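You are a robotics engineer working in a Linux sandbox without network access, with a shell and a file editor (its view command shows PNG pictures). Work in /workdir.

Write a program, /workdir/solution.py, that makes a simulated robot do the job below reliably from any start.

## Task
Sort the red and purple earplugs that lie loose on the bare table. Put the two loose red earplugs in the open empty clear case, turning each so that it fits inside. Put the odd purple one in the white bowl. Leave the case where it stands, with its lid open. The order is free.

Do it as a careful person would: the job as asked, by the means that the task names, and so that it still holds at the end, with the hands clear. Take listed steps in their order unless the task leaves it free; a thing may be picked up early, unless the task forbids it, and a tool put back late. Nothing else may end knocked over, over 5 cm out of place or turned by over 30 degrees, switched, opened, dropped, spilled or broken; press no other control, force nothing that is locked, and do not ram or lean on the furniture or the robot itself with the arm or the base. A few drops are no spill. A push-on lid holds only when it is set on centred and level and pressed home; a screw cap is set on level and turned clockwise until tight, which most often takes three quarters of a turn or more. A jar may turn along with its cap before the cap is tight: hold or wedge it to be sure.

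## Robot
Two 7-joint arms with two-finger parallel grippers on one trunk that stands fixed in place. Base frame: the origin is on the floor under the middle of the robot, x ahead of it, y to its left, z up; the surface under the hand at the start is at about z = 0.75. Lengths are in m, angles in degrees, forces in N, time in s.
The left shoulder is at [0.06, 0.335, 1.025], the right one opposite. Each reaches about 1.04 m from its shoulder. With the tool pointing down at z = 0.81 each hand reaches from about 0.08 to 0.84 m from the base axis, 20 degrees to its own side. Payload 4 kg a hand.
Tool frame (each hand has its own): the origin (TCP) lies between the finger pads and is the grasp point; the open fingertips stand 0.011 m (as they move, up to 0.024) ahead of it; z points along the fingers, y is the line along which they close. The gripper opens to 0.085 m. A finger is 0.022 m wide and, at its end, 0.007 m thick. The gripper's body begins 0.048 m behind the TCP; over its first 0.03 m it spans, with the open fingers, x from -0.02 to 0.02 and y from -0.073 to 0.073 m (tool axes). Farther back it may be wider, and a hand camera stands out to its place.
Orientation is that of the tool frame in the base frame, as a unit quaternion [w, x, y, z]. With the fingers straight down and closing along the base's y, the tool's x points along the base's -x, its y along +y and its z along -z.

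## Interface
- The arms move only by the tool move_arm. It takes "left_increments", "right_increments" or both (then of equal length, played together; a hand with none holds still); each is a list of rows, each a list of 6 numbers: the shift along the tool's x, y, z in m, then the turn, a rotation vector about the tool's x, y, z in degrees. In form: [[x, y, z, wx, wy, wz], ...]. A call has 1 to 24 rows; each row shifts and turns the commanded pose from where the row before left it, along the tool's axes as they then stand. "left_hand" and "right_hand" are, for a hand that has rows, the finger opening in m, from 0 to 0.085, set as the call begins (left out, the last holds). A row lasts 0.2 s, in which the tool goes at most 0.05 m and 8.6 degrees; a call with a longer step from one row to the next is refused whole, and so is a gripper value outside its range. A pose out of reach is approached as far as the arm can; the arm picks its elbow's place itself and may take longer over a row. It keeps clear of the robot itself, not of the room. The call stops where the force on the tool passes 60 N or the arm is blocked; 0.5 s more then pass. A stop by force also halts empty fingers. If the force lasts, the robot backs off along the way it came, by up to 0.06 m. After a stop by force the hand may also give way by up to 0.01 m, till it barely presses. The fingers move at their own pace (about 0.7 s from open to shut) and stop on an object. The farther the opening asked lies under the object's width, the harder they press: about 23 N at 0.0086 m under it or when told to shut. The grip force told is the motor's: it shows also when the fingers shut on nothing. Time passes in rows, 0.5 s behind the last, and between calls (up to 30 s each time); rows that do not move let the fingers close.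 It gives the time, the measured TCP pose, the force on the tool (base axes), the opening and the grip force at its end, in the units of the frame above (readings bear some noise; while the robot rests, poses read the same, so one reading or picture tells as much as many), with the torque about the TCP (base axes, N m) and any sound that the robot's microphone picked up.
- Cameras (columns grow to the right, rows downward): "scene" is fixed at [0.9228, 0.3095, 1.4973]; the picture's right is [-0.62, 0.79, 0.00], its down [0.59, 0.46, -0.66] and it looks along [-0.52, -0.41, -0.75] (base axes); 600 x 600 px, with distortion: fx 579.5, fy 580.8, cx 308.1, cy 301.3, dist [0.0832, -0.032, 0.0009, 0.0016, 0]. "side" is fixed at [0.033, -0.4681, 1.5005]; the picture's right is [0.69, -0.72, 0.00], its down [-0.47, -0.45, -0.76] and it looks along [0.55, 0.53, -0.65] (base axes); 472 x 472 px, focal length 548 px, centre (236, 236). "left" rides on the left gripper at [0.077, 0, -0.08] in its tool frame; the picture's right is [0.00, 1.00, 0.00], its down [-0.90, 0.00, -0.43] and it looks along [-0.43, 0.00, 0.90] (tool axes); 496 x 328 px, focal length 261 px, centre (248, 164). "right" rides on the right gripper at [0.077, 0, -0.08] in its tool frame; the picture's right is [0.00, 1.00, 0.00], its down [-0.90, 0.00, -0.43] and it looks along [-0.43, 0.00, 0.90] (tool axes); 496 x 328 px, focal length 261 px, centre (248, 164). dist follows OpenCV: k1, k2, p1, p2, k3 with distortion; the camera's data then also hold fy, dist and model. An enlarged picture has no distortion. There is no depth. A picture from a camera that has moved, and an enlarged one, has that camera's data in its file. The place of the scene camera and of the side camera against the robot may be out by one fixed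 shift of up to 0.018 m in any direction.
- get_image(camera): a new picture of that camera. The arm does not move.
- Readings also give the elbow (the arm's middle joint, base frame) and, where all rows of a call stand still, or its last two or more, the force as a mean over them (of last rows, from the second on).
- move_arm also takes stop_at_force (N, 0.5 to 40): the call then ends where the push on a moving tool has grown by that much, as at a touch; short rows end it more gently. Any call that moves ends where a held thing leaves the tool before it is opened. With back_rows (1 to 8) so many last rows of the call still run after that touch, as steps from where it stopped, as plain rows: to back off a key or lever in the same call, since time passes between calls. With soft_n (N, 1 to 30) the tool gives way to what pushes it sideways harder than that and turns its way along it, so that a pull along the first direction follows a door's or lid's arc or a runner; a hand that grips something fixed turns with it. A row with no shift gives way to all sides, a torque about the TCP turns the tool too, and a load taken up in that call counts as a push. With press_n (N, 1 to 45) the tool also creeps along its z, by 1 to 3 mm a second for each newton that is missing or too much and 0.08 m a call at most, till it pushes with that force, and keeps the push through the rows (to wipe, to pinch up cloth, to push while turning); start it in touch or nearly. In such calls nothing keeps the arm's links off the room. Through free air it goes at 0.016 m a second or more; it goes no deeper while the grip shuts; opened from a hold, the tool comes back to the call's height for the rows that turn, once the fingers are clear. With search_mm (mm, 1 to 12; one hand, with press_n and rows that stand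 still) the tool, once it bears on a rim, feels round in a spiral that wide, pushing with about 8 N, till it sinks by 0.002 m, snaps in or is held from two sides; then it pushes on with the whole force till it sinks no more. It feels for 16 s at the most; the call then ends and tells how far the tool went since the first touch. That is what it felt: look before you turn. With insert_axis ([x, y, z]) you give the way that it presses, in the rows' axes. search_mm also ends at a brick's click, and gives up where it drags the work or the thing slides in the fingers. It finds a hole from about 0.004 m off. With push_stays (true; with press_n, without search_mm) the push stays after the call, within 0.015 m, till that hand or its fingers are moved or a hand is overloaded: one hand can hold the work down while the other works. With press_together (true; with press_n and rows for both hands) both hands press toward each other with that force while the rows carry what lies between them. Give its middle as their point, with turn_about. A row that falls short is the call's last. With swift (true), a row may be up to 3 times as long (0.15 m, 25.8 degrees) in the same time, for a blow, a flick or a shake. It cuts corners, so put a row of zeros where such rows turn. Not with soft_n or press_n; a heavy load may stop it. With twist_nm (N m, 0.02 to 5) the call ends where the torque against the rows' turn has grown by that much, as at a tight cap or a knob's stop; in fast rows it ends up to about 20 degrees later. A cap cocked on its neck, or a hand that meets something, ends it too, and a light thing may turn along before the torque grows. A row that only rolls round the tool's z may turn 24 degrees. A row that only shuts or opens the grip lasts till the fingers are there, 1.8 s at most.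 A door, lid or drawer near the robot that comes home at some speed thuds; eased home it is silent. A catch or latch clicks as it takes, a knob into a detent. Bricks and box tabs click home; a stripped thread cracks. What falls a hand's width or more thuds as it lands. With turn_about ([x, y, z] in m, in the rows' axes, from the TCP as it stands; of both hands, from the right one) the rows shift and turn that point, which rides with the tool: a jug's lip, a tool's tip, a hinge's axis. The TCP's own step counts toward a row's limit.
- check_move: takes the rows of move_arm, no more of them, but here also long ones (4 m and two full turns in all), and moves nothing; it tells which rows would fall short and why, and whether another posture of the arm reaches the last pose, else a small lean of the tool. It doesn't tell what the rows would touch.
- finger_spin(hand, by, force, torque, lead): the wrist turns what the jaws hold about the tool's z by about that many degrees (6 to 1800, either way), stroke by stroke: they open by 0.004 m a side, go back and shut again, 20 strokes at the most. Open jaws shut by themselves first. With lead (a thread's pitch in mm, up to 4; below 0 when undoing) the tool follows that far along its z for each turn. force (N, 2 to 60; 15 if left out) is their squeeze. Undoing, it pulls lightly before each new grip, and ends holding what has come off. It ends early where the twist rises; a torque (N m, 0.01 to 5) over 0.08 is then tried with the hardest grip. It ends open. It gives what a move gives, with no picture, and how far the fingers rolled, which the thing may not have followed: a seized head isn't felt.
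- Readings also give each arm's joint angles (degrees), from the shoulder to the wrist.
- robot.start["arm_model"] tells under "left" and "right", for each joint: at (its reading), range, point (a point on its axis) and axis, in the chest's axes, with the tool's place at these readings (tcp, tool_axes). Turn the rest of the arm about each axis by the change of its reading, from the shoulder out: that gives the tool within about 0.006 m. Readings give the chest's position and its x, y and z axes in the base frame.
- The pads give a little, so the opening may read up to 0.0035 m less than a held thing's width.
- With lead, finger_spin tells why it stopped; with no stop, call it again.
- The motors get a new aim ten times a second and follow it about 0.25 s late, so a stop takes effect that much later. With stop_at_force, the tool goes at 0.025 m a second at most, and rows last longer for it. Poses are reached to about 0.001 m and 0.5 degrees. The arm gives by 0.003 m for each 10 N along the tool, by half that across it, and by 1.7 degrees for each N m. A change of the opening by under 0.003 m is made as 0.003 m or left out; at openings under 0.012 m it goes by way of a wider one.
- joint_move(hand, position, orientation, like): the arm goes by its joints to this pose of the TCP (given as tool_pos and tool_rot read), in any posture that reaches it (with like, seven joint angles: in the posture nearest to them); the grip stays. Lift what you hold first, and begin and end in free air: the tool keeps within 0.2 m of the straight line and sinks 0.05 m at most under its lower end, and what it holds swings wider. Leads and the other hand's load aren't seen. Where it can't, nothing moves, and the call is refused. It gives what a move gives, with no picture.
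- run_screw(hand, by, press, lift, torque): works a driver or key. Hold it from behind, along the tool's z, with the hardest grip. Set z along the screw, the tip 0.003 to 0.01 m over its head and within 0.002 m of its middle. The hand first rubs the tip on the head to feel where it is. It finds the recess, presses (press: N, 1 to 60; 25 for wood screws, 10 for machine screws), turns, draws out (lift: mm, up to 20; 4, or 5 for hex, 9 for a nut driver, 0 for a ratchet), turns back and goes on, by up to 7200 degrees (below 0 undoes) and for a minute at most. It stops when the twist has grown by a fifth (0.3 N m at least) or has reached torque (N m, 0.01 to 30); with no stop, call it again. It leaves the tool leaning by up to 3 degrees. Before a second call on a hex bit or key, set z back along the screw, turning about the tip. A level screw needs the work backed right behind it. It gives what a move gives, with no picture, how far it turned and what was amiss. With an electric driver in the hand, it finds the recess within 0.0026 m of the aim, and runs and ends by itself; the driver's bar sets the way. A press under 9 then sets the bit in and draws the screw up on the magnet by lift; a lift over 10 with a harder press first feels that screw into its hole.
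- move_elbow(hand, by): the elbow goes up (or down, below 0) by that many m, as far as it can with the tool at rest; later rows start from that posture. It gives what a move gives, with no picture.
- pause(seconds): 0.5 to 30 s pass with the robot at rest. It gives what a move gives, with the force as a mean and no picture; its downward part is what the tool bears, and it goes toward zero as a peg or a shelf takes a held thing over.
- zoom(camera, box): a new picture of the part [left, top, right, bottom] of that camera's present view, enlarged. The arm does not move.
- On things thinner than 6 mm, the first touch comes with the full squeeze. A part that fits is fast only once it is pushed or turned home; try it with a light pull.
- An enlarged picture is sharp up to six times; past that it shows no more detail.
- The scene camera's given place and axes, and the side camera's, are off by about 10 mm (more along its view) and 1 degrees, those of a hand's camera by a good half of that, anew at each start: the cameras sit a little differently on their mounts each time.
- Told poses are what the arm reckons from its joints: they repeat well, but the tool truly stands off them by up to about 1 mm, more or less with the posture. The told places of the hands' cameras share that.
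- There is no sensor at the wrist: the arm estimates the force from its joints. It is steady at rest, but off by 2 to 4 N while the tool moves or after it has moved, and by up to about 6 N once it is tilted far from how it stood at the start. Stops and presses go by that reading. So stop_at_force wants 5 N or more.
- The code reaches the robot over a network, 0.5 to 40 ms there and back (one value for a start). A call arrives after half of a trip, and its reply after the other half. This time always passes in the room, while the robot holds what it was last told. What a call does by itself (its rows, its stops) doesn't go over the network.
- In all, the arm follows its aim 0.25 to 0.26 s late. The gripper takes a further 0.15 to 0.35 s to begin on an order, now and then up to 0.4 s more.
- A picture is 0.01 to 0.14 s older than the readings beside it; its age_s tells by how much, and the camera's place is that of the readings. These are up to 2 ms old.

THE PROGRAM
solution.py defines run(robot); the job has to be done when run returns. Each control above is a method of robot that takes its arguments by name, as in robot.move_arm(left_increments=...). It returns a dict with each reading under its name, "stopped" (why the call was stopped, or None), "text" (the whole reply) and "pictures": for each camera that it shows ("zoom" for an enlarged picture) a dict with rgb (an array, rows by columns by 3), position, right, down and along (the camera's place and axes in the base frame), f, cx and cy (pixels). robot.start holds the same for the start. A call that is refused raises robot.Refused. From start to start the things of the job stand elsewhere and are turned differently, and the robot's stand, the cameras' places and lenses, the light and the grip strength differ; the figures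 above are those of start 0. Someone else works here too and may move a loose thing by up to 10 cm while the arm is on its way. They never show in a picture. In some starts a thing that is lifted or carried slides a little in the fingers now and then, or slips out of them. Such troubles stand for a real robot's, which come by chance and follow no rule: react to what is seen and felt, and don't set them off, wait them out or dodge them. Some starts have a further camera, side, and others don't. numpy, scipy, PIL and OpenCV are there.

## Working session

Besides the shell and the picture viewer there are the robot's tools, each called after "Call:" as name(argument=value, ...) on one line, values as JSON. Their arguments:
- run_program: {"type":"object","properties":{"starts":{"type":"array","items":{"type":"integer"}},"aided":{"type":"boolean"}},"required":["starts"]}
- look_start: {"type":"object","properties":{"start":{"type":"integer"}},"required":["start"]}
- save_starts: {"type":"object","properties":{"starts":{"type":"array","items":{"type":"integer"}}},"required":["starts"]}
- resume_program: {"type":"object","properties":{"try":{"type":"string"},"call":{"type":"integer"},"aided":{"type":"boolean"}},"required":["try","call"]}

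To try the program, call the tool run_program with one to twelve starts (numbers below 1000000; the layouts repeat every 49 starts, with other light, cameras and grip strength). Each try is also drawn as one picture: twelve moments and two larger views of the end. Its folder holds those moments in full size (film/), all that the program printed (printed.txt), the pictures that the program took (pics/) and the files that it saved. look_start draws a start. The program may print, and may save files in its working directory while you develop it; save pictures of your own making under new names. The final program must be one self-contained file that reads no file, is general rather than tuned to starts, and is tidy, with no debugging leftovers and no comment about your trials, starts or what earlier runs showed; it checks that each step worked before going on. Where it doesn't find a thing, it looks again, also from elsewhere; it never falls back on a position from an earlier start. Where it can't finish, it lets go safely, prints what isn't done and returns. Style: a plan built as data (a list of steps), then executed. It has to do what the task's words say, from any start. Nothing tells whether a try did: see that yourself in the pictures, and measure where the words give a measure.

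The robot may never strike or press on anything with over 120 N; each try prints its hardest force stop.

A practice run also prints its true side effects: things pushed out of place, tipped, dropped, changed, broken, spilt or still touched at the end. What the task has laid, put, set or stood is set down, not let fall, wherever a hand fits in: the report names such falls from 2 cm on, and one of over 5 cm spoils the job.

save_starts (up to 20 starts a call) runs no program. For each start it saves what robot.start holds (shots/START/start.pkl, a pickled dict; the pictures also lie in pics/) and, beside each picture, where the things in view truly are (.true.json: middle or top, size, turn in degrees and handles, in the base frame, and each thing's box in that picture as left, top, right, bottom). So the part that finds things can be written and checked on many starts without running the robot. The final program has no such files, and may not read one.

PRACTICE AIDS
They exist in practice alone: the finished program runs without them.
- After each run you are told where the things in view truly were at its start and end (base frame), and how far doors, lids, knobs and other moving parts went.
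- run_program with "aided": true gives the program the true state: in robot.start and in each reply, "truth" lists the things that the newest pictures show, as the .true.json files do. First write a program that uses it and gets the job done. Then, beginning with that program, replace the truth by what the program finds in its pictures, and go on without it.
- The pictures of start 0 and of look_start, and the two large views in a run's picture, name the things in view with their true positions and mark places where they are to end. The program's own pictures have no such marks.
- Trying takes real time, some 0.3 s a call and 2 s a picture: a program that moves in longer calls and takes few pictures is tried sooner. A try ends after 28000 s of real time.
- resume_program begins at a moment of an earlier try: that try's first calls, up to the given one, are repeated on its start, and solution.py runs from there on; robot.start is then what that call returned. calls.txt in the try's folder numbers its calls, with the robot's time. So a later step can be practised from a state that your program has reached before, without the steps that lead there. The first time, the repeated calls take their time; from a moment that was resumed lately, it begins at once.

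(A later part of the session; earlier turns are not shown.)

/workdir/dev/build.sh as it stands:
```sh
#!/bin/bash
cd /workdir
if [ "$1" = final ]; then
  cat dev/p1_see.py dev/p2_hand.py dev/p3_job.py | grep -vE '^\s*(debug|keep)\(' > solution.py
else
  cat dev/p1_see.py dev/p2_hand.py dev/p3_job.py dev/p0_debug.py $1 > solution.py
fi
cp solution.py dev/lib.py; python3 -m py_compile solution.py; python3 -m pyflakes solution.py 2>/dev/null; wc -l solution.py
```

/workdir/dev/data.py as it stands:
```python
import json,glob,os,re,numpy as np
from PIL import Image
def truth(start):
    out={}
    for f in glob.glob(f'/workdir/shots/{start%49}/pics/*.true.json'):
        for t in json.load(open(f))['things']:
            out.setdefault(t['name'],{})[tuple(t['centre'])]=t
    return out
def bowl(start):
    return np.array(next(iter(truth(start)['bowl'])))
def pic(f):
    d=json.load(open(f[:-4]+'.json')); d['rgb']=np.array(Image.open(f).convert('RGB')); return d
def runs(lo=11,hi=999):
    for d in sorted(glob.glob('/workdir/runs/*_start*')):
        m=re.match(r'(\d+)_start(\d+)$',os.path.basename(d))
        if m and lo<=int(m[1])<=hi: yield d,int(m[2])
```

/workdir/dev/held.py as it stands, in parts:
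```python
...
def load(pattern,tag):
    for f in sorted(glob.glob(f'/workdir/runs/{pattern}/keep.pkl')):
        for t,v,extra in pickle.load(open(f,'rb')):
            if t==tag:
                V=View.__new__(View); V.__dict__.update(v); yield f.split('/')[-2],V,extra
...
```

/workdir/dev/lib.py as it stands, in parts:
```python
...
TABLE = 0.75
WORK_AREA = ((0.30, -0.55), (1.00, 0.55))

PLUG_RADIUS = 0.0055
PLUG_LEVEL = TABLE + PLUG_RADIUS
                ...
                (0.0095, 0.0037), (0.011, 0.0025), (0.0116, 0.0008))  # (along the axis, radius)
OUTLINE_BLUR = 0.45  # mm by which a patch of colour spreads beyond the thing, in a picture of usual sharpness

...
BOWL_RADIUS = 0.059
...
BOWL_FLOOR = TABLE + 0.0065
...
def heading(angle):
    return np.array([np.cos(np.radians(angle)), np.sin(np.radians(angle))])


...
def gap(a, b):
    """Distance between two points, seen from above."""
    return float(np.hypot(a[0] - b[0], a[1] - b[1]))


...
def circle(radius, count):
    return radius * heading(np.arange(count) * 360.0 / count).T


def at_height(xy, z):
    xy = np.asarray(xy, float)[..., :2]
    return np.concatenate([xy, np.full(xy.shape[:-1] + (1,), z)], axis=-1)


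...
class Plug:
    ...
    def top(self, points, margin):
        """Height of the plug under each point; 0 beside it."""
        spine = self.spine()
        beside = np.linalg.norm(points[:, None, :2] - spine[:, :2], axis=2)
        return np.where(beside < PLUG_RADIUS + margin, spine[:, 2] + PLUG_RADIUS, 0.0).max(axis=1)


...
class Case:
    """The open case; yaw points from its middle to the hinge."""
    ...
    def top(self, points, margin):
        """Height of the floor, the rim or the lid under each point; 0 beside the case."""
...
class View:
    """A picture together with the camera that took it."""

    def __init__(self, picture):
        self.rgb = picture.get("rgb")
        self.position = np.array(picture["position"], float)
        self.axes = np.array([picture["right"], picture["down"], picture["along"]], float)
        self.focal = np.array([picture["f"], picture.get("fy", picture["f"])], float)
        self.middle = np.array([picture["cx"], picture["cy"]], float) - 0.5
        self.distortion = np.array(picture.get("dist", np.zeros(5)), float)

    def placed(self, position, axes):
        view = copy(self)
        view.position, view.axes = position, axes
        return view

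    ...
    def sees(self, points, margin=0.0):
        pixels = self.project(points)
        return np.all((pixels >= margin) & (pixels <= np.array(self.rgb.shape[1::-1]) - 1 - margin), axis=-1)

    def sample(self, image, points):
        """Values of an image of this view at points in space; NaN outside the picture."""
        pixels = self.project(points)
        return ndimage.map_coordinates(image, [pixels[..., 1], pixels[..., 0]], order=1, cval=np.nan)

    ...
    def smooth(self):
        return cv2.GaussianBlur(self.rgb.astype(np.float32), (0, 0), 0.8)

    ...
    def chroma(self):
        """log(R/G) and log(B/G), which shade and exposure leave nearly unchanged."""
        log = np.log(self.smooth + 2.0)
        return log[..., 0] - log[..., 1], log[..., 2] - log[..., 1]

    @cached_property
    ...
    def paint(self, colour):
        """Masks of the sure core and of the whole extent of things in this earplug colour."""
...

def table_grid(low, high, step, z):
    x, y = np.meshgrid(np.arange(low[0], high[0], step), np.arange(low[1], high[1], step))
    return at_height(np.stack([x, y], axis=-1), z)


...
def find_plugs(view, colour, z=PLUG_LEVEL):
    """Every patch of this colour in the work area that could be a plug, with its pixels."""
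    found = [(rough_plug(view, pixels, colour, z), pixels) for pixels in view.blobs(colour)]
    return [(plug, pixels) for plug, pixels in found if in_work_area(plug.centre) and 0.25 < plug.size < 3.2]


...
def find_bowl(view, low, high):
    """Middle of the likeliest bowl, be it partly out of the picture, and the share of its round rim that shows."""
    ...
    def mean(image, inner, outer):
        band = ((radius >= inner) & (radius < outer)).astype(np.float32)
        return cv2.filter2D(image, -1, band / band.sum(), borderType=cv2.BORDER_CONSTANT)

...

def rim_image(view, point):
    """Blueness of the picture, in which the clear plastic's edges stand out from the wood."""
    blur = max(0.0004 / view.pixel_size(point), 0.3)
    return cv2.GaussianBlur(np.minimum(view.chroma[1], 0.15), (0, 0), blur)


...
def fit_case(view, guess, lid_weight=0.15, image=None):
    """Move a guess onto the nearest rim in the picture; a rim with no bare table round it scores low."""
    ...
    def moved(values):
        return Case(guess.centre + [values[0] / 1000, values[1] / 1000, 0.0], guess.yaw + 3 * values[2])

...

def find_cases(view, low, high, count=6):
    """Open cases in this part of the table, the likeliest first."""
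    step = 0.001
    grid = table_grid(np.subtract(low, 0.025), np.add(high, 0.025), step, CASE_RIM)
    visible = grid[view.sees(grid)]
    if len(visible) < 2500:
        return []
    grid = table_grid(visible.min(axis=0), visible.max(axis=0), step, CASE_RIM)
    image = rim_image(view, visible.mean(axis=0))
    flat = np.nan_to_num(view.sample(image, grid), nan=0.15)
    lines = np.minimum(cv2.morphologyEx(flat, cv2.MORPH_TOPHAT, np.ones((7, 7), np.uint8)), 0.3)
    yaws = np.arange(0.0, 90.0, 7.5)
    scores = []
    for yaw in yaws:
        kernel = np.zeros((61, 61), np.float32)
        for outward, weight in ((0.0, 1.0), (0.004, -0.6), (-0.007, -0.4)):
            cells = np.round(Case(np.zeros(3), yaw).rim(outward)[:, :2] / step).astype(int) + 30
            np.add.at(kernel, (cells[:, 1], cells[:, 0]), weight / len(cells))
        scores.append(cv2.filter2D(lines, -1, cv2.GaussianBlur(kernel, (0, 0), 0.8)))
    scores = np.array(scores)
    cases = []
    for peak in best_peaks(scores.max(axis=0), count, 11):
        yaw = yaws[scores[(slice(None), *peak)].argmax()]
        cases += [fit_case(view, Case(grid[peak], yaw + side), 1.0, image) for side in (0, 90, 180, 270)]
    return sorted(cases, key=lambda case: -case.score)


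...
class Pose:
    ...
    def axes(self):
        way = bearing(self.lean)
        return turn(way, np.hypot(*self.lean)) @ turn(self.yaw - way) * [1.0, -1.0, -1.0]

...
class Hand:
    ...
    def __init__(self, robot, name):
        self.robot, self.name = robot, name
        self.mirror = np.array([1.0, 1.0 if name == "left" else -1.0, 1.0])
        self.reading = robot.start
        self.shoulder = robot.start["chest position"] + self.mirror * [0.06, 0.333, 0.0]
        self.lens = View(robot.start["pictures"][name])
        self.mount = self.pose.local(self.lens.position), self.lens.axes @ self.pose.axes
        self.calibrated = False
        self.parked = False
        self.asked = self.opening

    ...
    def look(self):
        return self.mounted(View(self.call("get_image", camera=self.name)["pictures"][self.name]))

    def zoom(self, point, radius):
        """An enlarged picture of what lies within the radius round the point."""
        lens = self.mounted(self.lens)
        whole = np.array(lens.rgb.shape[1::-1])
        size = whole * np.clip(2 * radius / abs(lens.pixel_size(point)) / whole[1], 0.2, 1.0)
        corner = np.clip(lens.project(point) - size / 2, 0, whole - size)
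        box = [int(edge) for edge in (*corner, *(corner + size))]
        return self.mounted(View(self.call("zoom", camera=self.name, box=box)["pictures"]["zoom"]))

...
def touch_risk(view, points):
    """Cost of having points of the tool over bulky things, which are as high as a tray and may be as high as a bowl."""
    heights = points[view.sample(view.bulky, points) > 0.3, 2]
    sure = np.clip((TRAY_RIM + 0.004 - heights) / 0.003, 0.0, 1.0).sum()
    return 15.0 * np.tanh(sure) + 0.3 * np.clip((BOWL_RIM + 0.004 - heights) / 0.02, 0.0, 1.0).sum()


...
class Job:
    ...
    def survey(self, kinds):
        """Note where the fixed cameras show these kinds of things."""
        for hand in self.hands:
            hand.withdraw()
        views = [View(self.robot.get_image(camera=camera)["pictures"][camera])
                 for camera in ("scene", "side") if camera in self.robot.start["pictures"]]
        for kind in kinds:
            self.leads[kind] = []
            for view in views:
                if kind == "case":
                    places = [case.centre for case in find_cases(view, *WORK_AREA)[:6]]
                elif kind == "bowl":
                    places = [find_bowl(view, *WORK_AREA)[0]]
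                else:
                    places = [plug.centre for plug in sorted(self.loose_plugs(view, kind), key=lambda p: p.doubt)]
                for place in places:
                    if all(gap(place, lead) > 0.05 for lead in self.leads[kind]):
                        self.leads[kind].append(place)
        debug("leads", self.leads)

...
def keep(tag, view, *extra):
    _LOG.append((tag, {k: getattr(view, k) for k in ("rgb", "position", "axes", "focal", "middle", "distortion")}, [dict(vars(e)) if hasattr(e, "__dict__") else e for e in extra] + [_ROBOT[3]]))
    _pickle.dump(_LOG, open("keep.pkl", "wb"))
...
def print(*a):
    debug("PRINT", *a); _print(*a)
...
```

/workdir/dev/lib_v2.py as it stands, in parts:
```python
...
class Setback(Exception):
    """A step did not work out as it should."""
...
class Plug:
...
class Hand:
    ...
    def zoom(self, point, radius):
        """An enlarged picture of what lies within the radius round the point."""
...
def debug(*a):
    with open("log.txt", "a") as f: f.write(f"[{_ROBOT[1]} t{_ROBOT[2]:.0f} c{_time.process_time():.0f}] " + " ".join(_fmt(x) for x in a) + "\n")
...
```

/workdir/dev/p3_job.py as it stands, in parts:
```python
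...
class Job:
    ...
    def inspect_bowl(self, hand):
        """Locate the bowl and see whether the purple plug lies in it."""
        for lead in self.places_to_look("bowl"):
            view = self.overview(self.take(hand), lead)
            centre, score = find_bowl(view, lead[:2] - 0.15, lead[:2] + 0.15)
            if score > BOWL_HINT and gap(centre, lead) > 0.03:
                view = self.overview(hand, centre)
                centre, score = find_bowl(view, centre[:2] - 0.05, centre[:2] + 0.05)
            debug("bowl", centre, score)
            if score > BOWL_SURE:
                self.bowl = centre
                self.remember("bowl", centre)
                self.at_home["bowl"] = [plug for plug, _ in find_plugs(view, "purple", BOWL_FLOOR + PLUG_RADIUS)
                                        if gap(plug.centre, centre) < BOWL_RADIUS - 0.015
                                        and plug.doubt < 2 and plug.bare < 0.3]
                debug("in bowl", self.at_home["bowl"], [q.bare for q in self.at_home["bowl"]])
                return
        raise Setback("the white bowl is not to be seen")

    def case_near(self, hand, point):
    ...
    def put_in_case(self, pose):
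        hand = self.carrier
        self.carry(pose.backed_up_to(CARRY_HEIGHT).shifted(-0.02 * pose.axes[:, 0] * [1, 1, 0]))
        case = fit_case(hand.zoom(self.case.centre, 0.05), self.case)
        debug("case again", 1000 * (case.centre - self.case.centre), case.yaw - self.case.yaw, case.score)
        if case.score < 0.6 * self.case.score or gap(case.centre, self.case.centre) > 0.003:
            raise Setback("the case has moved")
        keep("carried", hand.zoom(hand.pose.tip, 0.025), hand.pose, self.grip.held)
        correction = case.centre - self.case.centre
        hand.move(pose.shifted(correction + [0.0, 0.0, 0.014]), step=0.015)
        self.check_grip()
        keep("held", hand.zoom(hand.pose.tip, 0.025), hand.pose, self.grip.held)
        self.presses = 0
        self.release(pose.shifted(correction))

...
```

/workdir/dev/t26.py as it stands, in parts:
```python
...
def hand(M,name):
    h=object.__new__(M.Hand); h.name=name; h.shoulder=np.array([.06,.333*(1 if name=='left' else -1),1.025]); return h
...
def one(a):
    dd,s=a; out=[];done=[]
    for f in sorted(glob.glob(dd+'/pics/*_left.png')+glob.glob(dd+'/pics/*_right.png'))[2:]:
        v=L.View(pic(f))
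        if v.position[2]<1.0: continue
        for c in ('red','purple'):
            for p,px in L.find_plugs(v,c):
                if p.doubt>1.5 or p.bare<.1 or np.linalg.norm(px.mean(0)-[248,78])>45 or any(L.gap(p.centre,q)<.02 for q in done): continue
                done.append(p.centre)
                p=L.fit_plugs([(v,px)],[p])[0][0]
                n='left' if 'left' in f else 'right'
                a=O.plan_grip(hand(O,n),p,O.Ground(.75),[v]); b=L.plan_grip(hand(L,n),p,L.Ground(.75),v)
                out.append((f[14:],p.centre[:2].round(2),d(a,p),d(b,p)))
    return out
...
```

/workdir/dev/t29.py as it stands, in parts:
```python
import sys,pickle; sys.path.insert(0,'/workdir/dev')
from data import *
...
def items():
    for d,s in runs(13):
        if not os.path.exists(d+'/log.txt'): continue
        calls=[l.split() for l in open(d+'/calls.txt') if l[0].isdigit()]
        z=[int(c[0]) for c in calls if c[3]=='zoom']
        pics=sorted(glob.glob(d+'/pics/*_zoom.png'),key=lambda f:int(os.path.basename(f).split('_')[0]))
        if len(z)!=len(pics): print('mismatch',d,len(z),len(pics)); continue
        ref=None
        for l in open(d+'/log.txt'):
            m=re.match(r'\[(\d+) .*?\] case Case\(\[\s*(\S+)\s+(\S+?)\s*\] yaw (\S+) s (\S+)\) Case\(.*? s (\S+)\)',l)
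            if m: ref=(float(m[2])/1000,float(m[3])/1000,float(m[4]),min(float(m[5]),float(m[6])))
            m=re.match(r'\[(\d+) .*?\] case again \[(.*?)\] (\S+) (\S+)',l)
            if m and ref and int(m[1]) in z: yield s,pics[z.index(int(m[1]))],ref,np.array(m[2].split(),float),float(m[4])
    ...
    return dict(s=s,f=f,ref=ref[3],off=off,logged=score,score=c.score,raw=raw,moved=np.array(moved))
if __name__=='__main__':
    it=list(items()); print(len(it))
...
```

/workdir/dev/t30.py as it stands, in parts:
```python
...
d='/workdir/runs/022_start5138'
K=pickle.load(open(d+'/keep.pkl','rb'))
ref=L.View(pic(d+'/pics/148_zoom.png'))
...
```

```bash
cd /workdir; python3 - <<'E'
import re
p='dev/p1_see.py'; s=open(p).read()
s=s.replace('''WORK_AREA = ((0.30, -0.55), (1.00, 0.55))
''','''WORK_AREA = ((0.30, -0.55), (1.00, 0.55))
WOOD_CHROMA = (0.15, -0.57)  # of the table top, for a camera with no colour cast
''')
s=s.replace('''    """A picture together with the camera that took it."""

    def __init__(self, picture):
        self.rgb = picture.get("rgb")
''','''    """A picture together with the camera that took it."""

    def __init__(self, picture, cast=(0.0, 0.0)):
        self.rgb = picture["rgb"]
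        self.cast = cast
''')
s=s.replace('''        """log(R/G) and log(B/G), which shade and exposure leave nearly unchanged."""
        log = np.log(self.smooth + 2.0)
        return log[..., 0] - log[..., 1], log[..., 2] - log[..., 1]
''','''        """log(R/G) and log(B/G), which shade and exposure leave nearly unchanged, less the colour cast."""
        log = np.log(self.smooth + 2.0)
        return log[..., 0] - log[..., 1] - self.cast[0], log[..., 2] - log[..., 1] - self.cast[1]
''')
s=s.replace('''def table_grid(low, high, step, z):''','''def colour_cast(picture):
    """By how much the camera and the light shift the chroma, judged by the table top."""
    view = View(picture)
    table = (view.chroma[1] < -0.3) & (view.smooth[..., 1] > 15)
    if table.mean() < 0.05:
        return 0.0, 0.0
    return tuple(float(np.clip(np.median(seen[table]) - usual, -0.2, 0.2))
                 for seen, usual in zip(view.chroma, WOOD_CHROMA))


def table_grid(low, high, step, z):''')
s=s.replace('''def rim_image(view, point):''','''def area_in_bowl(view, centre, colour):
    """How much of the bowl's floor shows this earplug colour, in plugs."""
    step, reach = 0.001, BOWL_RADIUS - 0.015
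    grid = table_grid(centre[:2] - reach, centre[:2] + reach, step, BOWL_FLOOR + PLUG_RADIUS)
    floor = grid[np.linalg.norm(grid[..., :2] - centre[:2], axis=-1) < reach]
    return float(np.nansum(view.sample(view.paint(colour)[0].astype(np.float32), floor))) * step ** 2 / PLUG_AREA


def rim_image(view, point):''')
s=s.replace('''OUTLINE_BLUR = 0.45''','''PLUG_AREA = 0.00023  # lying, seen from above
OUTLINE_BLUR = 0.45''')
s=s.replace('''def find_cases(view, low, high, count=6):''','''def refit_case(view, case):
    """The best rim that the picture shows at or right beside the case's known place."""
    image = rim_image(view, case.centre)
    guesses = [replace(case, centre=case.centre + shift) for shift in at_height(circle(0.0022, 6), 0.0)]
    return max((fit_case(view, guess, image=image) for guess in (case, *guesses)), key=lambda fit: fit.score)


def find_cases(view, low, high, count=6):''')
open(p,'w').write(s)
p='dev/p2_hand.py'; s=open(p).read()
s=s.replace('''        self.lens = View(robot.start["pictures"][name])
''','''        self.lens = View(robot.start["pictures"][name])
        self.cast = colour_cast(robot.start["pictures"][name])
''')
s=s.replace('''["pictures"][self.name]))''','''["pictures"][self.name], self.cast))''').replace('''["pictures"]["zoom"]))''','''["pictures"]["zoom"], self.cast))''')
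open(p,'w').write(s)
p='dev/p3_job.py'; s=open(p).read()
s=s.replace('''        views = [View(self.robot.get_image(camera=camera)["pictures"][camera])
                 for camera in ("scene", "side") if camera in self.robot.start["pictures"]]
''','''        pictures = [self.robot.get_image(camera=camera)["pictures"][camera]
                    for camera in ("scene", "side") if camera in self.robot.start["pictures"]]
        views = [View(picture, colour_cast(picture)) for picture in pictures]
''')
s=s.replace("return 15.0 * np.tanh(sure)","return 30.0 * np.tanh(sure)")
open(p,'w').write(s)
E
dev/build.sh
cat > dev/t31.py <<'E'
# case re-check ROC with calibrated views
import sys,pickle; sys.path.insert(0,'/workdir/dev')
from data import *
import lib as L, cv2
from t29 import items
from multiprocessing import Pool
cv2.setNumThreads(1)
def one(a):
    s,f,ref,off,score=a
    d=os.path.dirname(os.path.dirname(f))
    if not os.path.exists(d+'/keep.pkl'): return None
    pics=sorted(glob.glob(d+'/pics/*_zoom.png'),key=lambda f:int(os.path.basename(f).split('_')[0]))
    r=L.View(pic(pics[pics.index(f)-1]))
    K=[k for k in pickle.load(open(d+'/keep.pkl','rb')) if k[1]['rgb'].shape==r.rgb.shape and (k[1]['rgb']==r.rgb).all()]
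    if not K: return None
    k=K[0]; o=r.axes@(k[1]['position']-r.position); rot=k[1]['axes']@r.axes.T
    last=[g for g in sorted(glob.glob(d+'/pics/*_left.png')+glob.glob(d+'/pics/*_right.png')) if os.path.basename(g)<os.path.basename(f)][-1]
    cast=L.colour_cast(pic(d+'/pics/000_'+last.split('_')[-1]))
    v=L.View(pic(f),cast); v=v.placed(v.position+v.axes.T@o,rot@v.axes)
    g=L.Case(np.array([ref[0],ref[1],L.CASE_RIM]),ref[2])
    true=L.refit_case(v,g)
    rng=np.random.default_rng(s); moved=[]
    for dist in (0.003,0.005,0.006,0.008,0.01,0.013,0.016,0.025,0.035):
        h=L.Case(true.centre+L.at_height(dist*L.heading(rng.uniform(0,360)),0.0),true.yaw+rng.uniform(-10,10)*rng.integers(2))
        m=L.refit_case(v,h)
        moved.append((dist,L.gap(m.centre,h.centre),m.score,L.gap(m.centre,true.centre),abs(m.yaw-h.yaw),abs(m.yaw-true.yaw)))
    return dict(s=s,f=f,ref=ref[3],off=off,logged=score,score=true.score,gap=L.gap(true.centre,g.centre),dyaw=true.yaw-g.yaw,moved=np.array(moved))
if __name__=='__main__':
    it=list(items()); print(len(it))
    with Pool(2) as p: res=[r for r in p.map(one,it,1) if r]
    pickle.dump(res,open('/workdir/dev/t31.pkl','wb'))
    res.sort(key=lambda r:r['score']/r['ref'])
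    for r in res[:10]+sorted(res,key=lambda r:-r['gap'])[:6]+sorted(res,key=lambda r:-abs(r['dyaw']))[:4]: print(r['f'][14:],'ref %.3f logged %.3f score %.3f gap %.1f dyaw %.1f'%(r['ref'],r['logged'],r['score'],1000*r['gap'],r['dyaw']),r['off'].round(1))
    M=np.vstack([np.c_[r['moved'],np.full(len(r['moved']),r['ref'])] for r in res])
    st=M[(M[:,1]<0.004)&(M[:,4]<4)&(M[:,3]>0.0015)]
    print(len(res),len(M),len(st))
    for th in (.6,.5,.45,.4,.3): print(th,'accepted though wrong',np.unique(st[st[:,2]>th*st[:,6],0],return_counts=True))
E
time python3 dev/t31.py
```

```text
1401 solution.py
138
014_start22/pics/094_zoom.png ref 0.179 logged 0.140 score 0.133 gap 0.9 dyaw 0.1 [0.  0.5 0. ]
015_start19/pics/147_zoom.png ref 0.175 logged 0.137 score 0.131 gap 0.9 dyaw 0.3 [-0.1 -0.2  0. ]
018_start60495/pics/089_zoom.png ref 0.160 logged 0.118 score 0.120 gap 0.6 dyaw 0.5 [ 0.3 -0.4  0. ]
015_start19/pics/089_zoom.png ref 0.173 logged 0.133 score 0.131 gap 0.6 dyaw 0.1 [0. 0. 0.]
013_start3/pics/135_zoom.png ref 0.138 logged 0.106 score 0.107 gap 1.1 dyaw 0.4 [-0.2  0.1  0. ]
022_start5085/pics/123_zoom.png ref 0.177 logged 0.151 score 0.139 gap 1.2 dyaw -0.4 [-0.4  0.1  0. ]
014_start26/pics/109_zoom.png ref 0.155 logged 0.131 score 0.123 gap 0.2 dyaw 0.0 [ 0.3 -0.1  0. ]
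014_start12/pics/123_zoom.png ref 0.139 logged 0.114 score 0.110 gap 0.3 dyaw 0.4 [0.2 0.4 0. ]
018_start38073/pics/095_zoom.png ref 0.154 logged 0.117 score 0.122 gap 0.6 dyaw 0.2 [ 0.2 -0.3  0. ]
015_start12/pics/160_zoom.png ref 0.147 logged 0.127 score 0.117 gap 0.7 dyaw -0.2 [-0.2  0.5  0. ]
022_start5336/pics/124_zoom.png ref 0.116 logged 0.146 score 0.141 gap 1.8 dyaw -0.0 [ 0.1 -0.2  0. ]
022_start41/pics/114_zoom.png ref 0.159 logged 0.152 score 0.150 gap 1.8 dyaw -0.0 [0.1 0.4 0. ]
013_start11/pics/125_zoom.png ref 0.149 logged 0.158 score 0.158 gap 1.7 dyaw -0.4 [-0.1  0.2  0. ]
013_start9/pics/091_zoom.png ref 0.182 logged 0.166 score 0.165 gap 1.7 dyaw 0.0 [ 0.1 -0.6  0. ]
014_start22/pics/146_zoom.png ref 0.156 logged 0.148 score 0.151 gap 1.7 dyaw -0.2 [0.1 0.  0. ]
022_start5138/pics/150_zoom.png ref 0.143 logged 0.067 score 0.155 gap 1.7 dyaw 0.0 [0.5 0.3 0. ]
015_start16/pics/092_zoom.png ref 0.138 logged 0.143 score 0.134 gap 0.3 dyaw 1.0 [ 0.4 -0.2  0. ]
016_start14/pics/109_zoom.png ref 0.150 logged 0.157 score 0.159 gap 0.9 dyaw 0.9 [0.1 0.  0. ]
014_start14/pics/090_zoom.png ref 0.168 logged 0.184 score 0.182 gap 0.5 dyaw 0.8 [-0.3 -0.2  0. ]
015_start20/pics/128_zoom.png ref 0.122 logged 0.151 score 0.150 gap 0.4 dyaw -0.8 [-0.3 -0.1  0. ]
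138 1242 474
0.6 accepted though wrong (array([], dtype=float64), array([], dtype=int64))
0.5 accepted though wrong (array([0.005, 0.006]), array([2, 5]))
0.45 accepted though wrong (array([0.005, 0.006]), array([2, 5]))
0.4 accepted though wrong (array([0.005, 0.006, 0.008, 0.01 , 0.016]), array([ 3, 10,  5,  3,  1]))
0.3 accepted though wrong (array([0.005, 0.006, 0.008, 0.01 , 0.016]), array([ 6, 18,  9, 10,  2]))
real	4m12.624s
user	8m10.794s
sys	0m2.497s
```

```bash
cd /workdir; cat > dev/t32.py <<'E'
# colour cast: old vs new on stored wide pictures; purple area in the bowl
import sys,pickle; sys.path.insert(0,'/workdir/dev')
from data import *
import lib as L, cv2
from multiprocessing import Pool
cv2.setNumThreads(1)
def one(a):
    d,s=a; out=[]
    T=truth(s); b=bowl(s)
    for cam in ('left','right','scene','side'):
        fs=sorted(glob.glob(d+f'/pics/*_{cam}.png'))
        if len(fs)<2: continue
        cast=L.colour_cast(pic(fs[0]))
        for f in fs[1:]:
            P=pic(f)
            if cam in('scene','side'): cast=L.colour_cast(P)
            o=dict(f=f,s=s,cam=cam,cast=cast)
            for tag,c in (('old',(0.,0.)),('new',cast)):
                v=L.View(P,c)
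                o[tag]={col:[(p.centre,p.doubt,p.size,p.bare) for p,_ in L.find_plugs(v,col)] for col in ('red','purple')}
                if v.sees(L.at_height(b,L.BOWL_RIM)[None])[0]:
                    c,sc=L.find_bowl(v,b[:2]-.12,b[:2]+.12)
                    o[tag]['bowl']=(L.gap(c,b),sc,L.area_in_bowl(v,c,'purple'),v.position[2],L.gap(v.position,b))
            out.append(o)
    return out
if __name__=='__main__':
    rs=list(runs(13))
    with Pool(2) as p: res=sum(p.map(one,rs,1),[])
    pickle.dump(res,open('/workdir/dev/t32.pkl','wb'))
E
time python3 dev/t32.py; cat > dev/t33.py <<'E'
import sys,pickle; sys.path.insert(0,'/workdir/dev')
from data import *
res=pickle.load(open('/workdir/dev/t32.pkl','rb')); print(len(res))
for tag in ('old','new'):
    B=np.array([o[tag]['bowl'] for o in res if 'bowl' in o[tag] and o['cam'] in('left','right') and o[tag]['bowl'][3]>1.0 and o[tag]['bowl'][4]<0.12])
    print(tag,len(B),'score',np.percentile(B[:,1],[0,1,5,50]).round(2),'area',np.histogram(B[:,2],[0,.01,.1,.2,.3,.4,.5,.6,.7,.8,1,1.2,1.5,9])[0])
for o in res:
    if 'bowl' in o['new'] and o['cam'] in('left','right') and o['new']['bowl'][3]>1.0 and o['new']['bowl'][4]<0.12 and .01<o['new']['bowl'][2]<.6: print(o['f'],np.round(o['new']['bowl'],2),np.round(o['old']['bowl'],2))
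# plugs: detections at true start places vs. others
T={}
for cams in (('left','right'),('scene','side')):
  for tag in ('old','new'):
    good=[];bad=[]
    for o in res:
        if o['cam'] not in cams: continue
        s=o['s']%49
        if s not in T: T[s]=truth(s)
        for col in ('red','purple'):
            tp=[np.array(c) for k,v in T[s].items() if 'earplug' in k and col in k for c in v] or [np.array(c) for k,v in T[s].items() if 'plug' in k for c in v]
            homes=[np.array(c) for k,v in T[s].items() if k in('bowl','spare case') for c in v]
            for c,doubt,size,bare in o[tag][col]:
                tol=.025 if cams[0]=='left' else .05
                if min(np.hypot(*(c-p)[:2]) for p in tp)<tol: good.append((doubt,size))
                elif doubt<2 and min(np.hypot(*(c-p)[:2]) for p in homes)>.07: bad.append((o['f'][14:],col,c.round(2),round(doubt,2),round(bare,2)))
    g=np.array(good); print(cams,tag,len(g),'doubt>.3/.5/1/2',[(g[:,0]>x).sum() for x in(.3,.5,1,2)],'size',np.percentile(g[:,1],[1,5,50,95,99]).round(2),'others',len(bad),'with bare<.5',sum(b[4]<.5 for b in bad), 'and doubt<1',sum(b[4]<.5 and b[3]<1 for b in bad))
print(list(T[0]))
E
python3 dev/t33.py
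```

```text
1292
old 274 score [0.47 0.57 0.69 0.9 ] area [ 96   0   0   0   0   0   0   0   0  12 122  44   0]
new 274 score [0.46 0.56 0.68 0.91] area [ 96   0   0   0   0   0   0   0   0   3  65 108   2]
('left', 'right') old 967 doubt>.3/.5/1/2 [np.int64(47), np.int64(42), np.int64(31), np.int64(12)] size [0.43 0.83 1.11 1.29 1.37] others 111 with bare<.5 2 and doubt<1 1
('left', 'right') new 969 doubt>.3/.5/1/2 [np.int64(51), np.int64(42), np.int64(32), np.int64(17)] size [0.42 0.83 1.12 1.3  1.39] others 111 with bare<.5 1 and doubt<1 1
('scene', 'side') old 517 doubt>.3/.5/1/2 [np.int64(77), np.int64(50), np.int64(27), np.int64(17)] size [0.57 0.8  1.02 1.18 2.45] others 1 with bare<.5 0 and doubt<1 0
('scene', 'side') new 508 doubt>.3/.5/1/2 [np.int64(52), np.int64(36), np.int64(17), np.int64(6)] size [0.57 0.81 1.02 1.15 1.2 ] others 1 with bare<.5 0 and doubt<1 0
['earplug', 'spare case', 'bowl', 'jar lid', 'sorting tray', 'knobbed jar', 'case lid', 'earplug case']
real	2m35.293s
user	4m55.416s
sys	0m4.770s
```

```bash
cd /workdir; cat > dev/t34.py <<'E'
import sys,pickle; sys.path.insert(0,'/workdir/dev')
from data import *
res=pickle.load(open('/workdir/dev/t32.pkl','rb'))
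for o in res:
    for col in ('red','purple'):
        for a,b in (('old','new'),('new','old')):
            for c,d,size,bare in o[a][col]:
                if d<2:
                    m=[x for x in o[b][col] if np.hypot(*(x[0]-c)[:2])<.015]
                    if not m or min(x[1] for x in m)>=2:
                        print(a,'only',o['f'][14:],col,c[:2].round(3),'doubt %.2f size %.2f bare %.2f'%(d,size,bare),[np.round(x[1:],2) for x in m],np.round(o['cast'],2),'bowl',round(np.hypot(*(bowl(o['s'])-c)[:2]),2))
E
python3 dev/t34.py
```

```text
old only 013_start13/pics/051_left.png purple [0.665 0.077] doubt 1.70 size 1.77 bare 0.00 [array([2.17, 2.03, 0.  ])] [ 0.05 -0.1 ] bowl 0.05
new only 013_start18/pics/051_left.png purple [ 0.52 -0.21] doubt 1.97 size 0.67 bare 0.00 [array([2.38, 0.54, 0.  ])] [-0.02 -0.08] bowl 0.03
old only 013_start18/pics/058_left.png purple [ 0.54  -0.234] doubt 1.45 size 1.64 bare 0.00 [array([2.34, 2.21, 0.  ])] [-0.02 -0.08] bowl 0.0
old only 013_start18/pics/166_left.png purple [ 0.54  -0.234] doubt 1.49 size 1.66 bare 0.00 [array([2.4 , 2.26, 0.  ])] [-0.02 -0.08] bowl 0.0
old only 014_start15/pics/053_left.png purple [0.494 0.128] doubt 1.76 size 1.59 bare 0.00 [array([2.45, 1.87, 0.  ])] [-0.04 -0.01] bowl 0.04
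old only 014_start19/pics/011_left.png red [0.539 0.128] doubt 1.73 size 0.49 bare 0.58 [array([2.06, 0.46, 0.58])] [ 0.08 -0.07] bowl 0.24
new only 014_start26/pics/052_left.png purple [ 0.587 -0.185] doubt 1.71 size 0.73 bare 0.00 [array([2.03, 0.73, 0.  ])] [ 0.04 -0.04] bowl 0.02
old only 015_start19/pics/011_left.png red [0.539 0.128] doubt 1.73 size 0.49 bare 0.58 [array([2.06, 0.46, 0.58])] [ 0.08 -0.07] bowl 0.24
old only 015_start19/pics/033_left.png red [0.539 0.129] doubt 1.63 size 0.50 bare 0.59 [array([2.18, 0.41, 0.57])] [ 0.08 -0.07] bowl 0.24
new only 015_start25/pics/155_left.png red [ 0.501 -0.01 ] doubt 1.96 size 0.45 bare 0.82 [array([2.24, 0.44, 0.84])] [ 0.   -0.09] bowl 0.16
new only 017_start16/pics/066_right.png purple [ 0.555 -0.275] doubt 1.96 size 0.62 bare 0.00 [array([2.11, 0.59, 0.  ])] [-0.05 -0.  ] bowl 0.01
new only 019_start32/pics/104_left.png purple [ 0.543 -0.127] doubt 1.93 size 0.63 bare 0.00 [array([2.61, 0.5 , 0.  ])] [-0.04 -0.03] bowl 0.01
new only 019_start32/pics/122_left.png purple [ 0.543 -0.127] doubt 1.80 size 0.66 bare 0.00 [array([2.25, 0.56, 0.  ])] [-0.04 -0.03] bowl 0.01
new only 019_start37/pics/060_left.png purple [ 0.555 -0.087] doubt 1.24 size 1.53 bare 0.00 [array([2.16, 2.08, 0.  ])] [ 0.03 -0.01] bowl 0.03
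old only 020_start40/pics/065_right.png red [0.538 0.054] doubt 1.81 size 0.53 bare 0.60 [array([2.21, 0.48, 0.62])] [0.02 0.02] bowl 0.26
old only 020_start42/pics/186_left.png purple [0.527 0.317] doubt 1.94 size 1.94 bare 0.00 [array([2.12, 2.06, 0.  ])] [-0.02 -0.01] bowl 0.5
new only 020_start42/pics/008_side.png red [0.851 0.153] doubt 1.00 size 0.65 bare 0.33 [array([2.26, 0.52, 0.29])] [-0.05  0.04] bowl 0.49
new only 020_start42/pics/037_side.png red [0.851 0.153] doubt 1.48 size 0.65 bare 0.32 [array([2.43, 0.48, 0.28])] [-0.05  0.05] bowl 0.49
new only 022_start32/pics/011_left.png red [0.804 0.22 ] doubt 1.92 size 0.45 bare 0.92 [array([2.06, 0.43, 0.92])] [-0.04 -0.03] bowl 0.42
new only 022_start41/pics/055_right.png purple [ 0.489 -0.357] doubt 1.93 size 0.63 bare 0.00 [array([2.05, 0.6 , 0.  ])] [-0.02 -0.03] bowl 0.03
new only 022_start5022/pics/064_right.png purple [ 0.484 -0.259] doubt 1.56 size 1.70 bare 0.00 [array([3.43, 2.51, 0.  ])] [ 0.16 -0.04] bowl 0.01
new only 022_start5022/pics/071_right.png purple [ 0.485 -0.258] doubt 1.53 size 1.69 bare 0.00 [array([3.37, 2.49, 0.  ])] [ 0.16 -0.04] bowl 0.01
new only 022_start5022/pics/073_right.png purple [ 0.484 -0.27 ] doubt 1.09 size 1.46 bare 0.00 [] [ 0.16 -0.04] bowl 0.01
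new only 022_start5022/pics/076_right.png purple [ 0.476 -0.27 ] doubt 1.25 size 1.54 bare 0.00 [array([3.77, 2.3 , 0.  ])] [ 0.16 -0.04] bowl 0.01
new only 022_start5022/pics/089_right.png purple [ 0.483 -0.26 ] doubt 1.63 size 1.74 bare 0.00 [array([4.46, 3.09, 0.  ])] [ 0.16 -0.04] bowl 0.01
new only 022_start5022/pics/091_right.png purple [ 0.472 -0.26 ] doubt 1.74 size 1.81 bare 0.00 [] [ 0.16 -0.04] bowl 0.02
new only 022_start5022/pics/105_right.png purple [ 0.489 -0.265] doubt 1.12 size 1.47 bare 0.00 [array([2.94, 2.2 , 0.  ])] [ 0.16 -0.04] bowl 0.0
new only 022_start5022/pics/117_right.png purple [ 0.481 -0.265] doubt 1.47 size 1.65 bare 0.00 [] [ 0.16 -0.04] bowl 0.01
old only 022_start5226/pics/051_left.png purple [ 0.507 -0.092] doubt 1.03 size 1.43 bare 0.00 [] [ 0.02 -0.16] bowl 0.05
old only 022_start5226/pics/058_left.png purple [ 0.541 -0.123] doubt 1.43 size 1.63 bare 0.00 [] [ 0.02 -0.16] bowl 0.01
old only 022_start5226/pics/061_left.png purple [ 0.542 -0.137] doubt 1.00 size 1.22 bare 0.00 [] [ 0.02 -0.16] bowl 0.02
old only 022_start5226/pics/063_left.png purple [ 0.539 -0.136] doubt 1.23 size 1.52 bare 0.00 [] [ 0.02 -0.16] bowl 0.02
old only 022_start5226/pics/072_left.png purple [ 0.541 -0.136] doubt 1.00 size 0.93 bare 0.00 [] [ 0.02 -0.16] bowl 0.02
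old only 022_start5226/pics/104_left.png purple [ 0.517 -0.145] doubt 1.22 size 0.80 bare 0.00 [] [ 0.02 -0.16] bowl 0.04
old only 022_start5226/pics/107_left.png purple [ 0.516 -0.143] doubt 1.88 size 0.64 bare 0.00 [] [ 0.02 -0.16] bowl 0.04
old only 022_start5226/pics/124_left.png purple [ 0.517 -0.144] doubt 1.56 size 0.71 bare 0.00 [] [ 0.02 -0.16] bowl 0.04
old only 022_start5226/pics/128_left.png purple [ 0.516 -0.144] doubt 1.57 size 0.71 bare 0.00 [] [ 0.02 -0.16] bowl 0.04
old only 022_start5226/pics/149_left.png purple [ 0.529 -0.132] doubt 1.32 size 1.57 bare 0.00 [] [ 0.02 -0.16] bowl 0.02
old only 022_start5226/pics/153_left.png purple [ 0.529 -0.132] doubt 1.33 size 1.58 bare 0.00 [] [ 0.02 -0.16] bowl 0.02
old only 022_start5226/pics/183_left.png red [0.533 0.069] doubt 1.93 size 2.68 bare 0.45 [array([2.15, 2.76, 0.35])] [ 0.02 -0.16] bowl 0.19
old only 022_start5226/pics/183_left.png purple [ 0.541 -0.123] doubt 1.40 size 1.62 bare 0.00 [] [ 0.02 -0.16] bowl 0.01
```

```bash
cd /workdir; cat > dev/t35.py <<'E'
import sys,pickle; sys.path.insert(0,'/workdir/dev')
from data import *
import lib as L, cv2
from multiprocessing import Pool
cv2.setNumThreads(1)
def one(a):
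    d,s=a; out=[]; b=bowl(s)
    for cam in ('left','right'):
        fs=sorted(glob.glob(d+f'/pics/*_{cam}.png'))
        if len(fs)<3: continue
        casts=np.array([L.colour_cast(pic(f)) for f in fs]); med=np.median(casts[1:],axis=0)
        for f,c in zip(fs[1:],casts[1:]):
            P=pic(f); o=dict(f=f,c=c,c0=casts[0],med=med,z=P['position'][2])
            v=L.View(P,tuple(med))
            if v.position[2]>1.0 and L.gap(v.position,b)<.12:
                ce,sc=L.find_bowl(v,b[:2]-.05,b[:2]+.05)
                o['areas']=[L.area_in_bowl(L.View(P,tuple(med+[0,e])),ce,'purple') for e in (0.15,0.1,0.05,0,-.05,-.08,-.1,-.15)]
            out.append(o)
    return out
if __name__=='__main__':
    rs=list({s:(d,s) for d,s in runs(13)}.values())
    with Pool(2) as p: res=sum(p.map(one,rs,1),[])
    pickle.dump(res,open('/workdir/dev/t35.pkl','wb'))
    for name,R in (('high',[o for o in res if o['z']>1.0]),('low',[o for o in res if o['z']<=1.0])):
        print(name,len(R),np.percentile([o['c']-o['med'] for o in R],[0,1,10,50,90,99,100],axis=0).round(3).T)
    print('start',np.percentile([o['c0']-o['med'] for o in res],[0,1,10,50,90,99,100],axis=0).round(3).T)
    A=np.array([o['areas'] for o in res if 'areas' in o]); e=A[:,3]<.3
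    print('empty max',A[e].max(0).round(2),'full min',A[~e].min(0).round(2))
E
time python3 dev/t35.py
```

```text
high 667 [[-0.068 -0.059 -0.028  0.     0.016  0.04   0.068]
 [-0.099 -0.065 -0.029  0.     0.023  0.056  0.067]]
low 62 [[-0.045 -0.034 -0.005  0.013  0.035  0.072  0.095]
 [-0.019 -0.019 -0.012  0.003  0.017  0.034  0.044]]
start [[-0.047 -0.047 -0.026 -0.004  0.011  0.042  0.049]
 [-0.108 -0.108 -0.054 -0.025 -0.007  0.006  0.063]]
empty max [0. 0. 0. 0. 0. 0. 0. 0.] full min [0.04 0.67 0.86 0.96 1.07 1.12 1.16 1.29]
real	0m32.396s
user	0m51.060s
sys	0m10.768s
```

```bash
cd /workdir; python3 - <<'E'
p='dev/p3_job.py'; s=open(p).read()
old=s[s.index('''                self.at_home["bowl"] = [plug for plug, _ in find_plugs(view, "purple", BOWL_FLOOR'''):s.index('''                return
        raise Setback("the white bowl''')]
s=s.replace(old,'''                inside = area_in_bowl(view, centre, "purple") > 0.3
                self.at_home["bowl"] = [Plug("purple", centre, 0.0)] if inside else []
                debug("in bowl", area_in_bowl(view, centre, "purple"))
''')
s=s.replace('''        case = fit_case(hand.zoom(self.case.centre, 0.05), self.case)
''','''        case = refit_case(hand.zoom(self.case.centre, 0.05), self.case)
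''')
s=s.replace('''        if case.score < 0.6 * self.case.score or gap(case.centre, self.case.centre) > 0.003:
''','''        if (case.score < 0.55 * self.case.score or gap(case.centre, self.case.centre) > 0.004
                or abs(case.yaw - self.case.yaw) > 4):
''')
open(p,'w').write(s)
E
dev/build.sh; python3 dev/lint.py
```

```text
1401 solution.py
long 398 161
? 398     debug("plugs", colour, np.round(sizes, 2), "misfit", round(misfit, 2), plugs, "top", [round(1000 * (q.points()[:, 2].max() - PACKED_TOP), 1) for q in plugs])
? 682             debug("shut", opening, self.opening, self.reading[self.name + "_grip_force"])
? 736         debug("calibration", self.name, fit.x, np.linalg.norm(misses(fit.x), axis=1))
? 905     debug("slot", 1000 * _, 1000 * case.local(point)[:2], wrap(yaw - case.yaw, 180))
? 1004         debug("leads", self.leads)
? 1027                 debug("found", plugs)
? 1046             debug("bowl", centre, score)
? 1052                 debug("in bowl", area_in_bowl(view, centre, "purple"))
? 1065         debug("case", a, b, sorted({round(p[0].score + p[1].score, 2) for p in pairs})[-4:])
? 1081             debug("case guesses", guesses[:3])
? 1086         keep("case", views[0], self.case)
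? 1087         keep("case", views[1], self.case)
? 1149         debug("grip", grip, "plug", plug)
? 1160         debug("last look", 1000 * (now.centre - plug.centre))
? 1164         debug("at grip", 1000 * (hand.pose.tip - grip.pose.tip), hand.reading["stopped"])
? 1172         keep("lifted", hand.zoom(hand.pose.tip, 0.025), hand.pose, grip.held)
? 1192         debug("release", pose, 1000 * (hand.pose.tip - pose.tip), hand.opening, hand.reading["stopped"])
? 1220         debug("bowl again", 1000 * (centre - self.bowl), score)
? 1229         debug("case again", 1000 * (case.centre - self.case.centre), case.yaw - self.case.yaw, case.score)
? 1233         keep("carried", hand.zoom(hand.pose.tip, 0.025), hand.pose, self.grip.held)
? 1237         keep("held", hand.zoom(hand.pose.tip, 0.025), hand.pose, self.grip.held)
? 1259         debug("push", pose, 1000 * shift, 1000 * short, hand.reading["stopped"])
? 1370 import pickle as _pickle, time as _time
long 1374 146
long 1377 131
? 1384 def debug(*a):
long 1385 145
? 1385     with open("log.txt", "a") as f: f.write(f"[{_ROBOT[1]} t{_ROBOT[2]:.0f} c{_time.process_time():.0f}] " + " ".join(_fmt(x) for x in a) + "\n")
? 1386 def keep(tag, view, *extra):
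long 1387 194
? 1388     _pickle.dump(_LOG, open("keep.pkl", "wb"))
long 1393 121
? 1393             r = getattr(s.r, name)(**k); _ROBOT[1] += 1; _ROBOT[2] = r.get("time", _ROBOT[2]); _ROBOT[3] = r.get("truth")
? 1394             if r.get("stopped"): debug("STOPPED", name, r["stopped"])
? 1399     debug("PRINT", *a); _print(*a)
```

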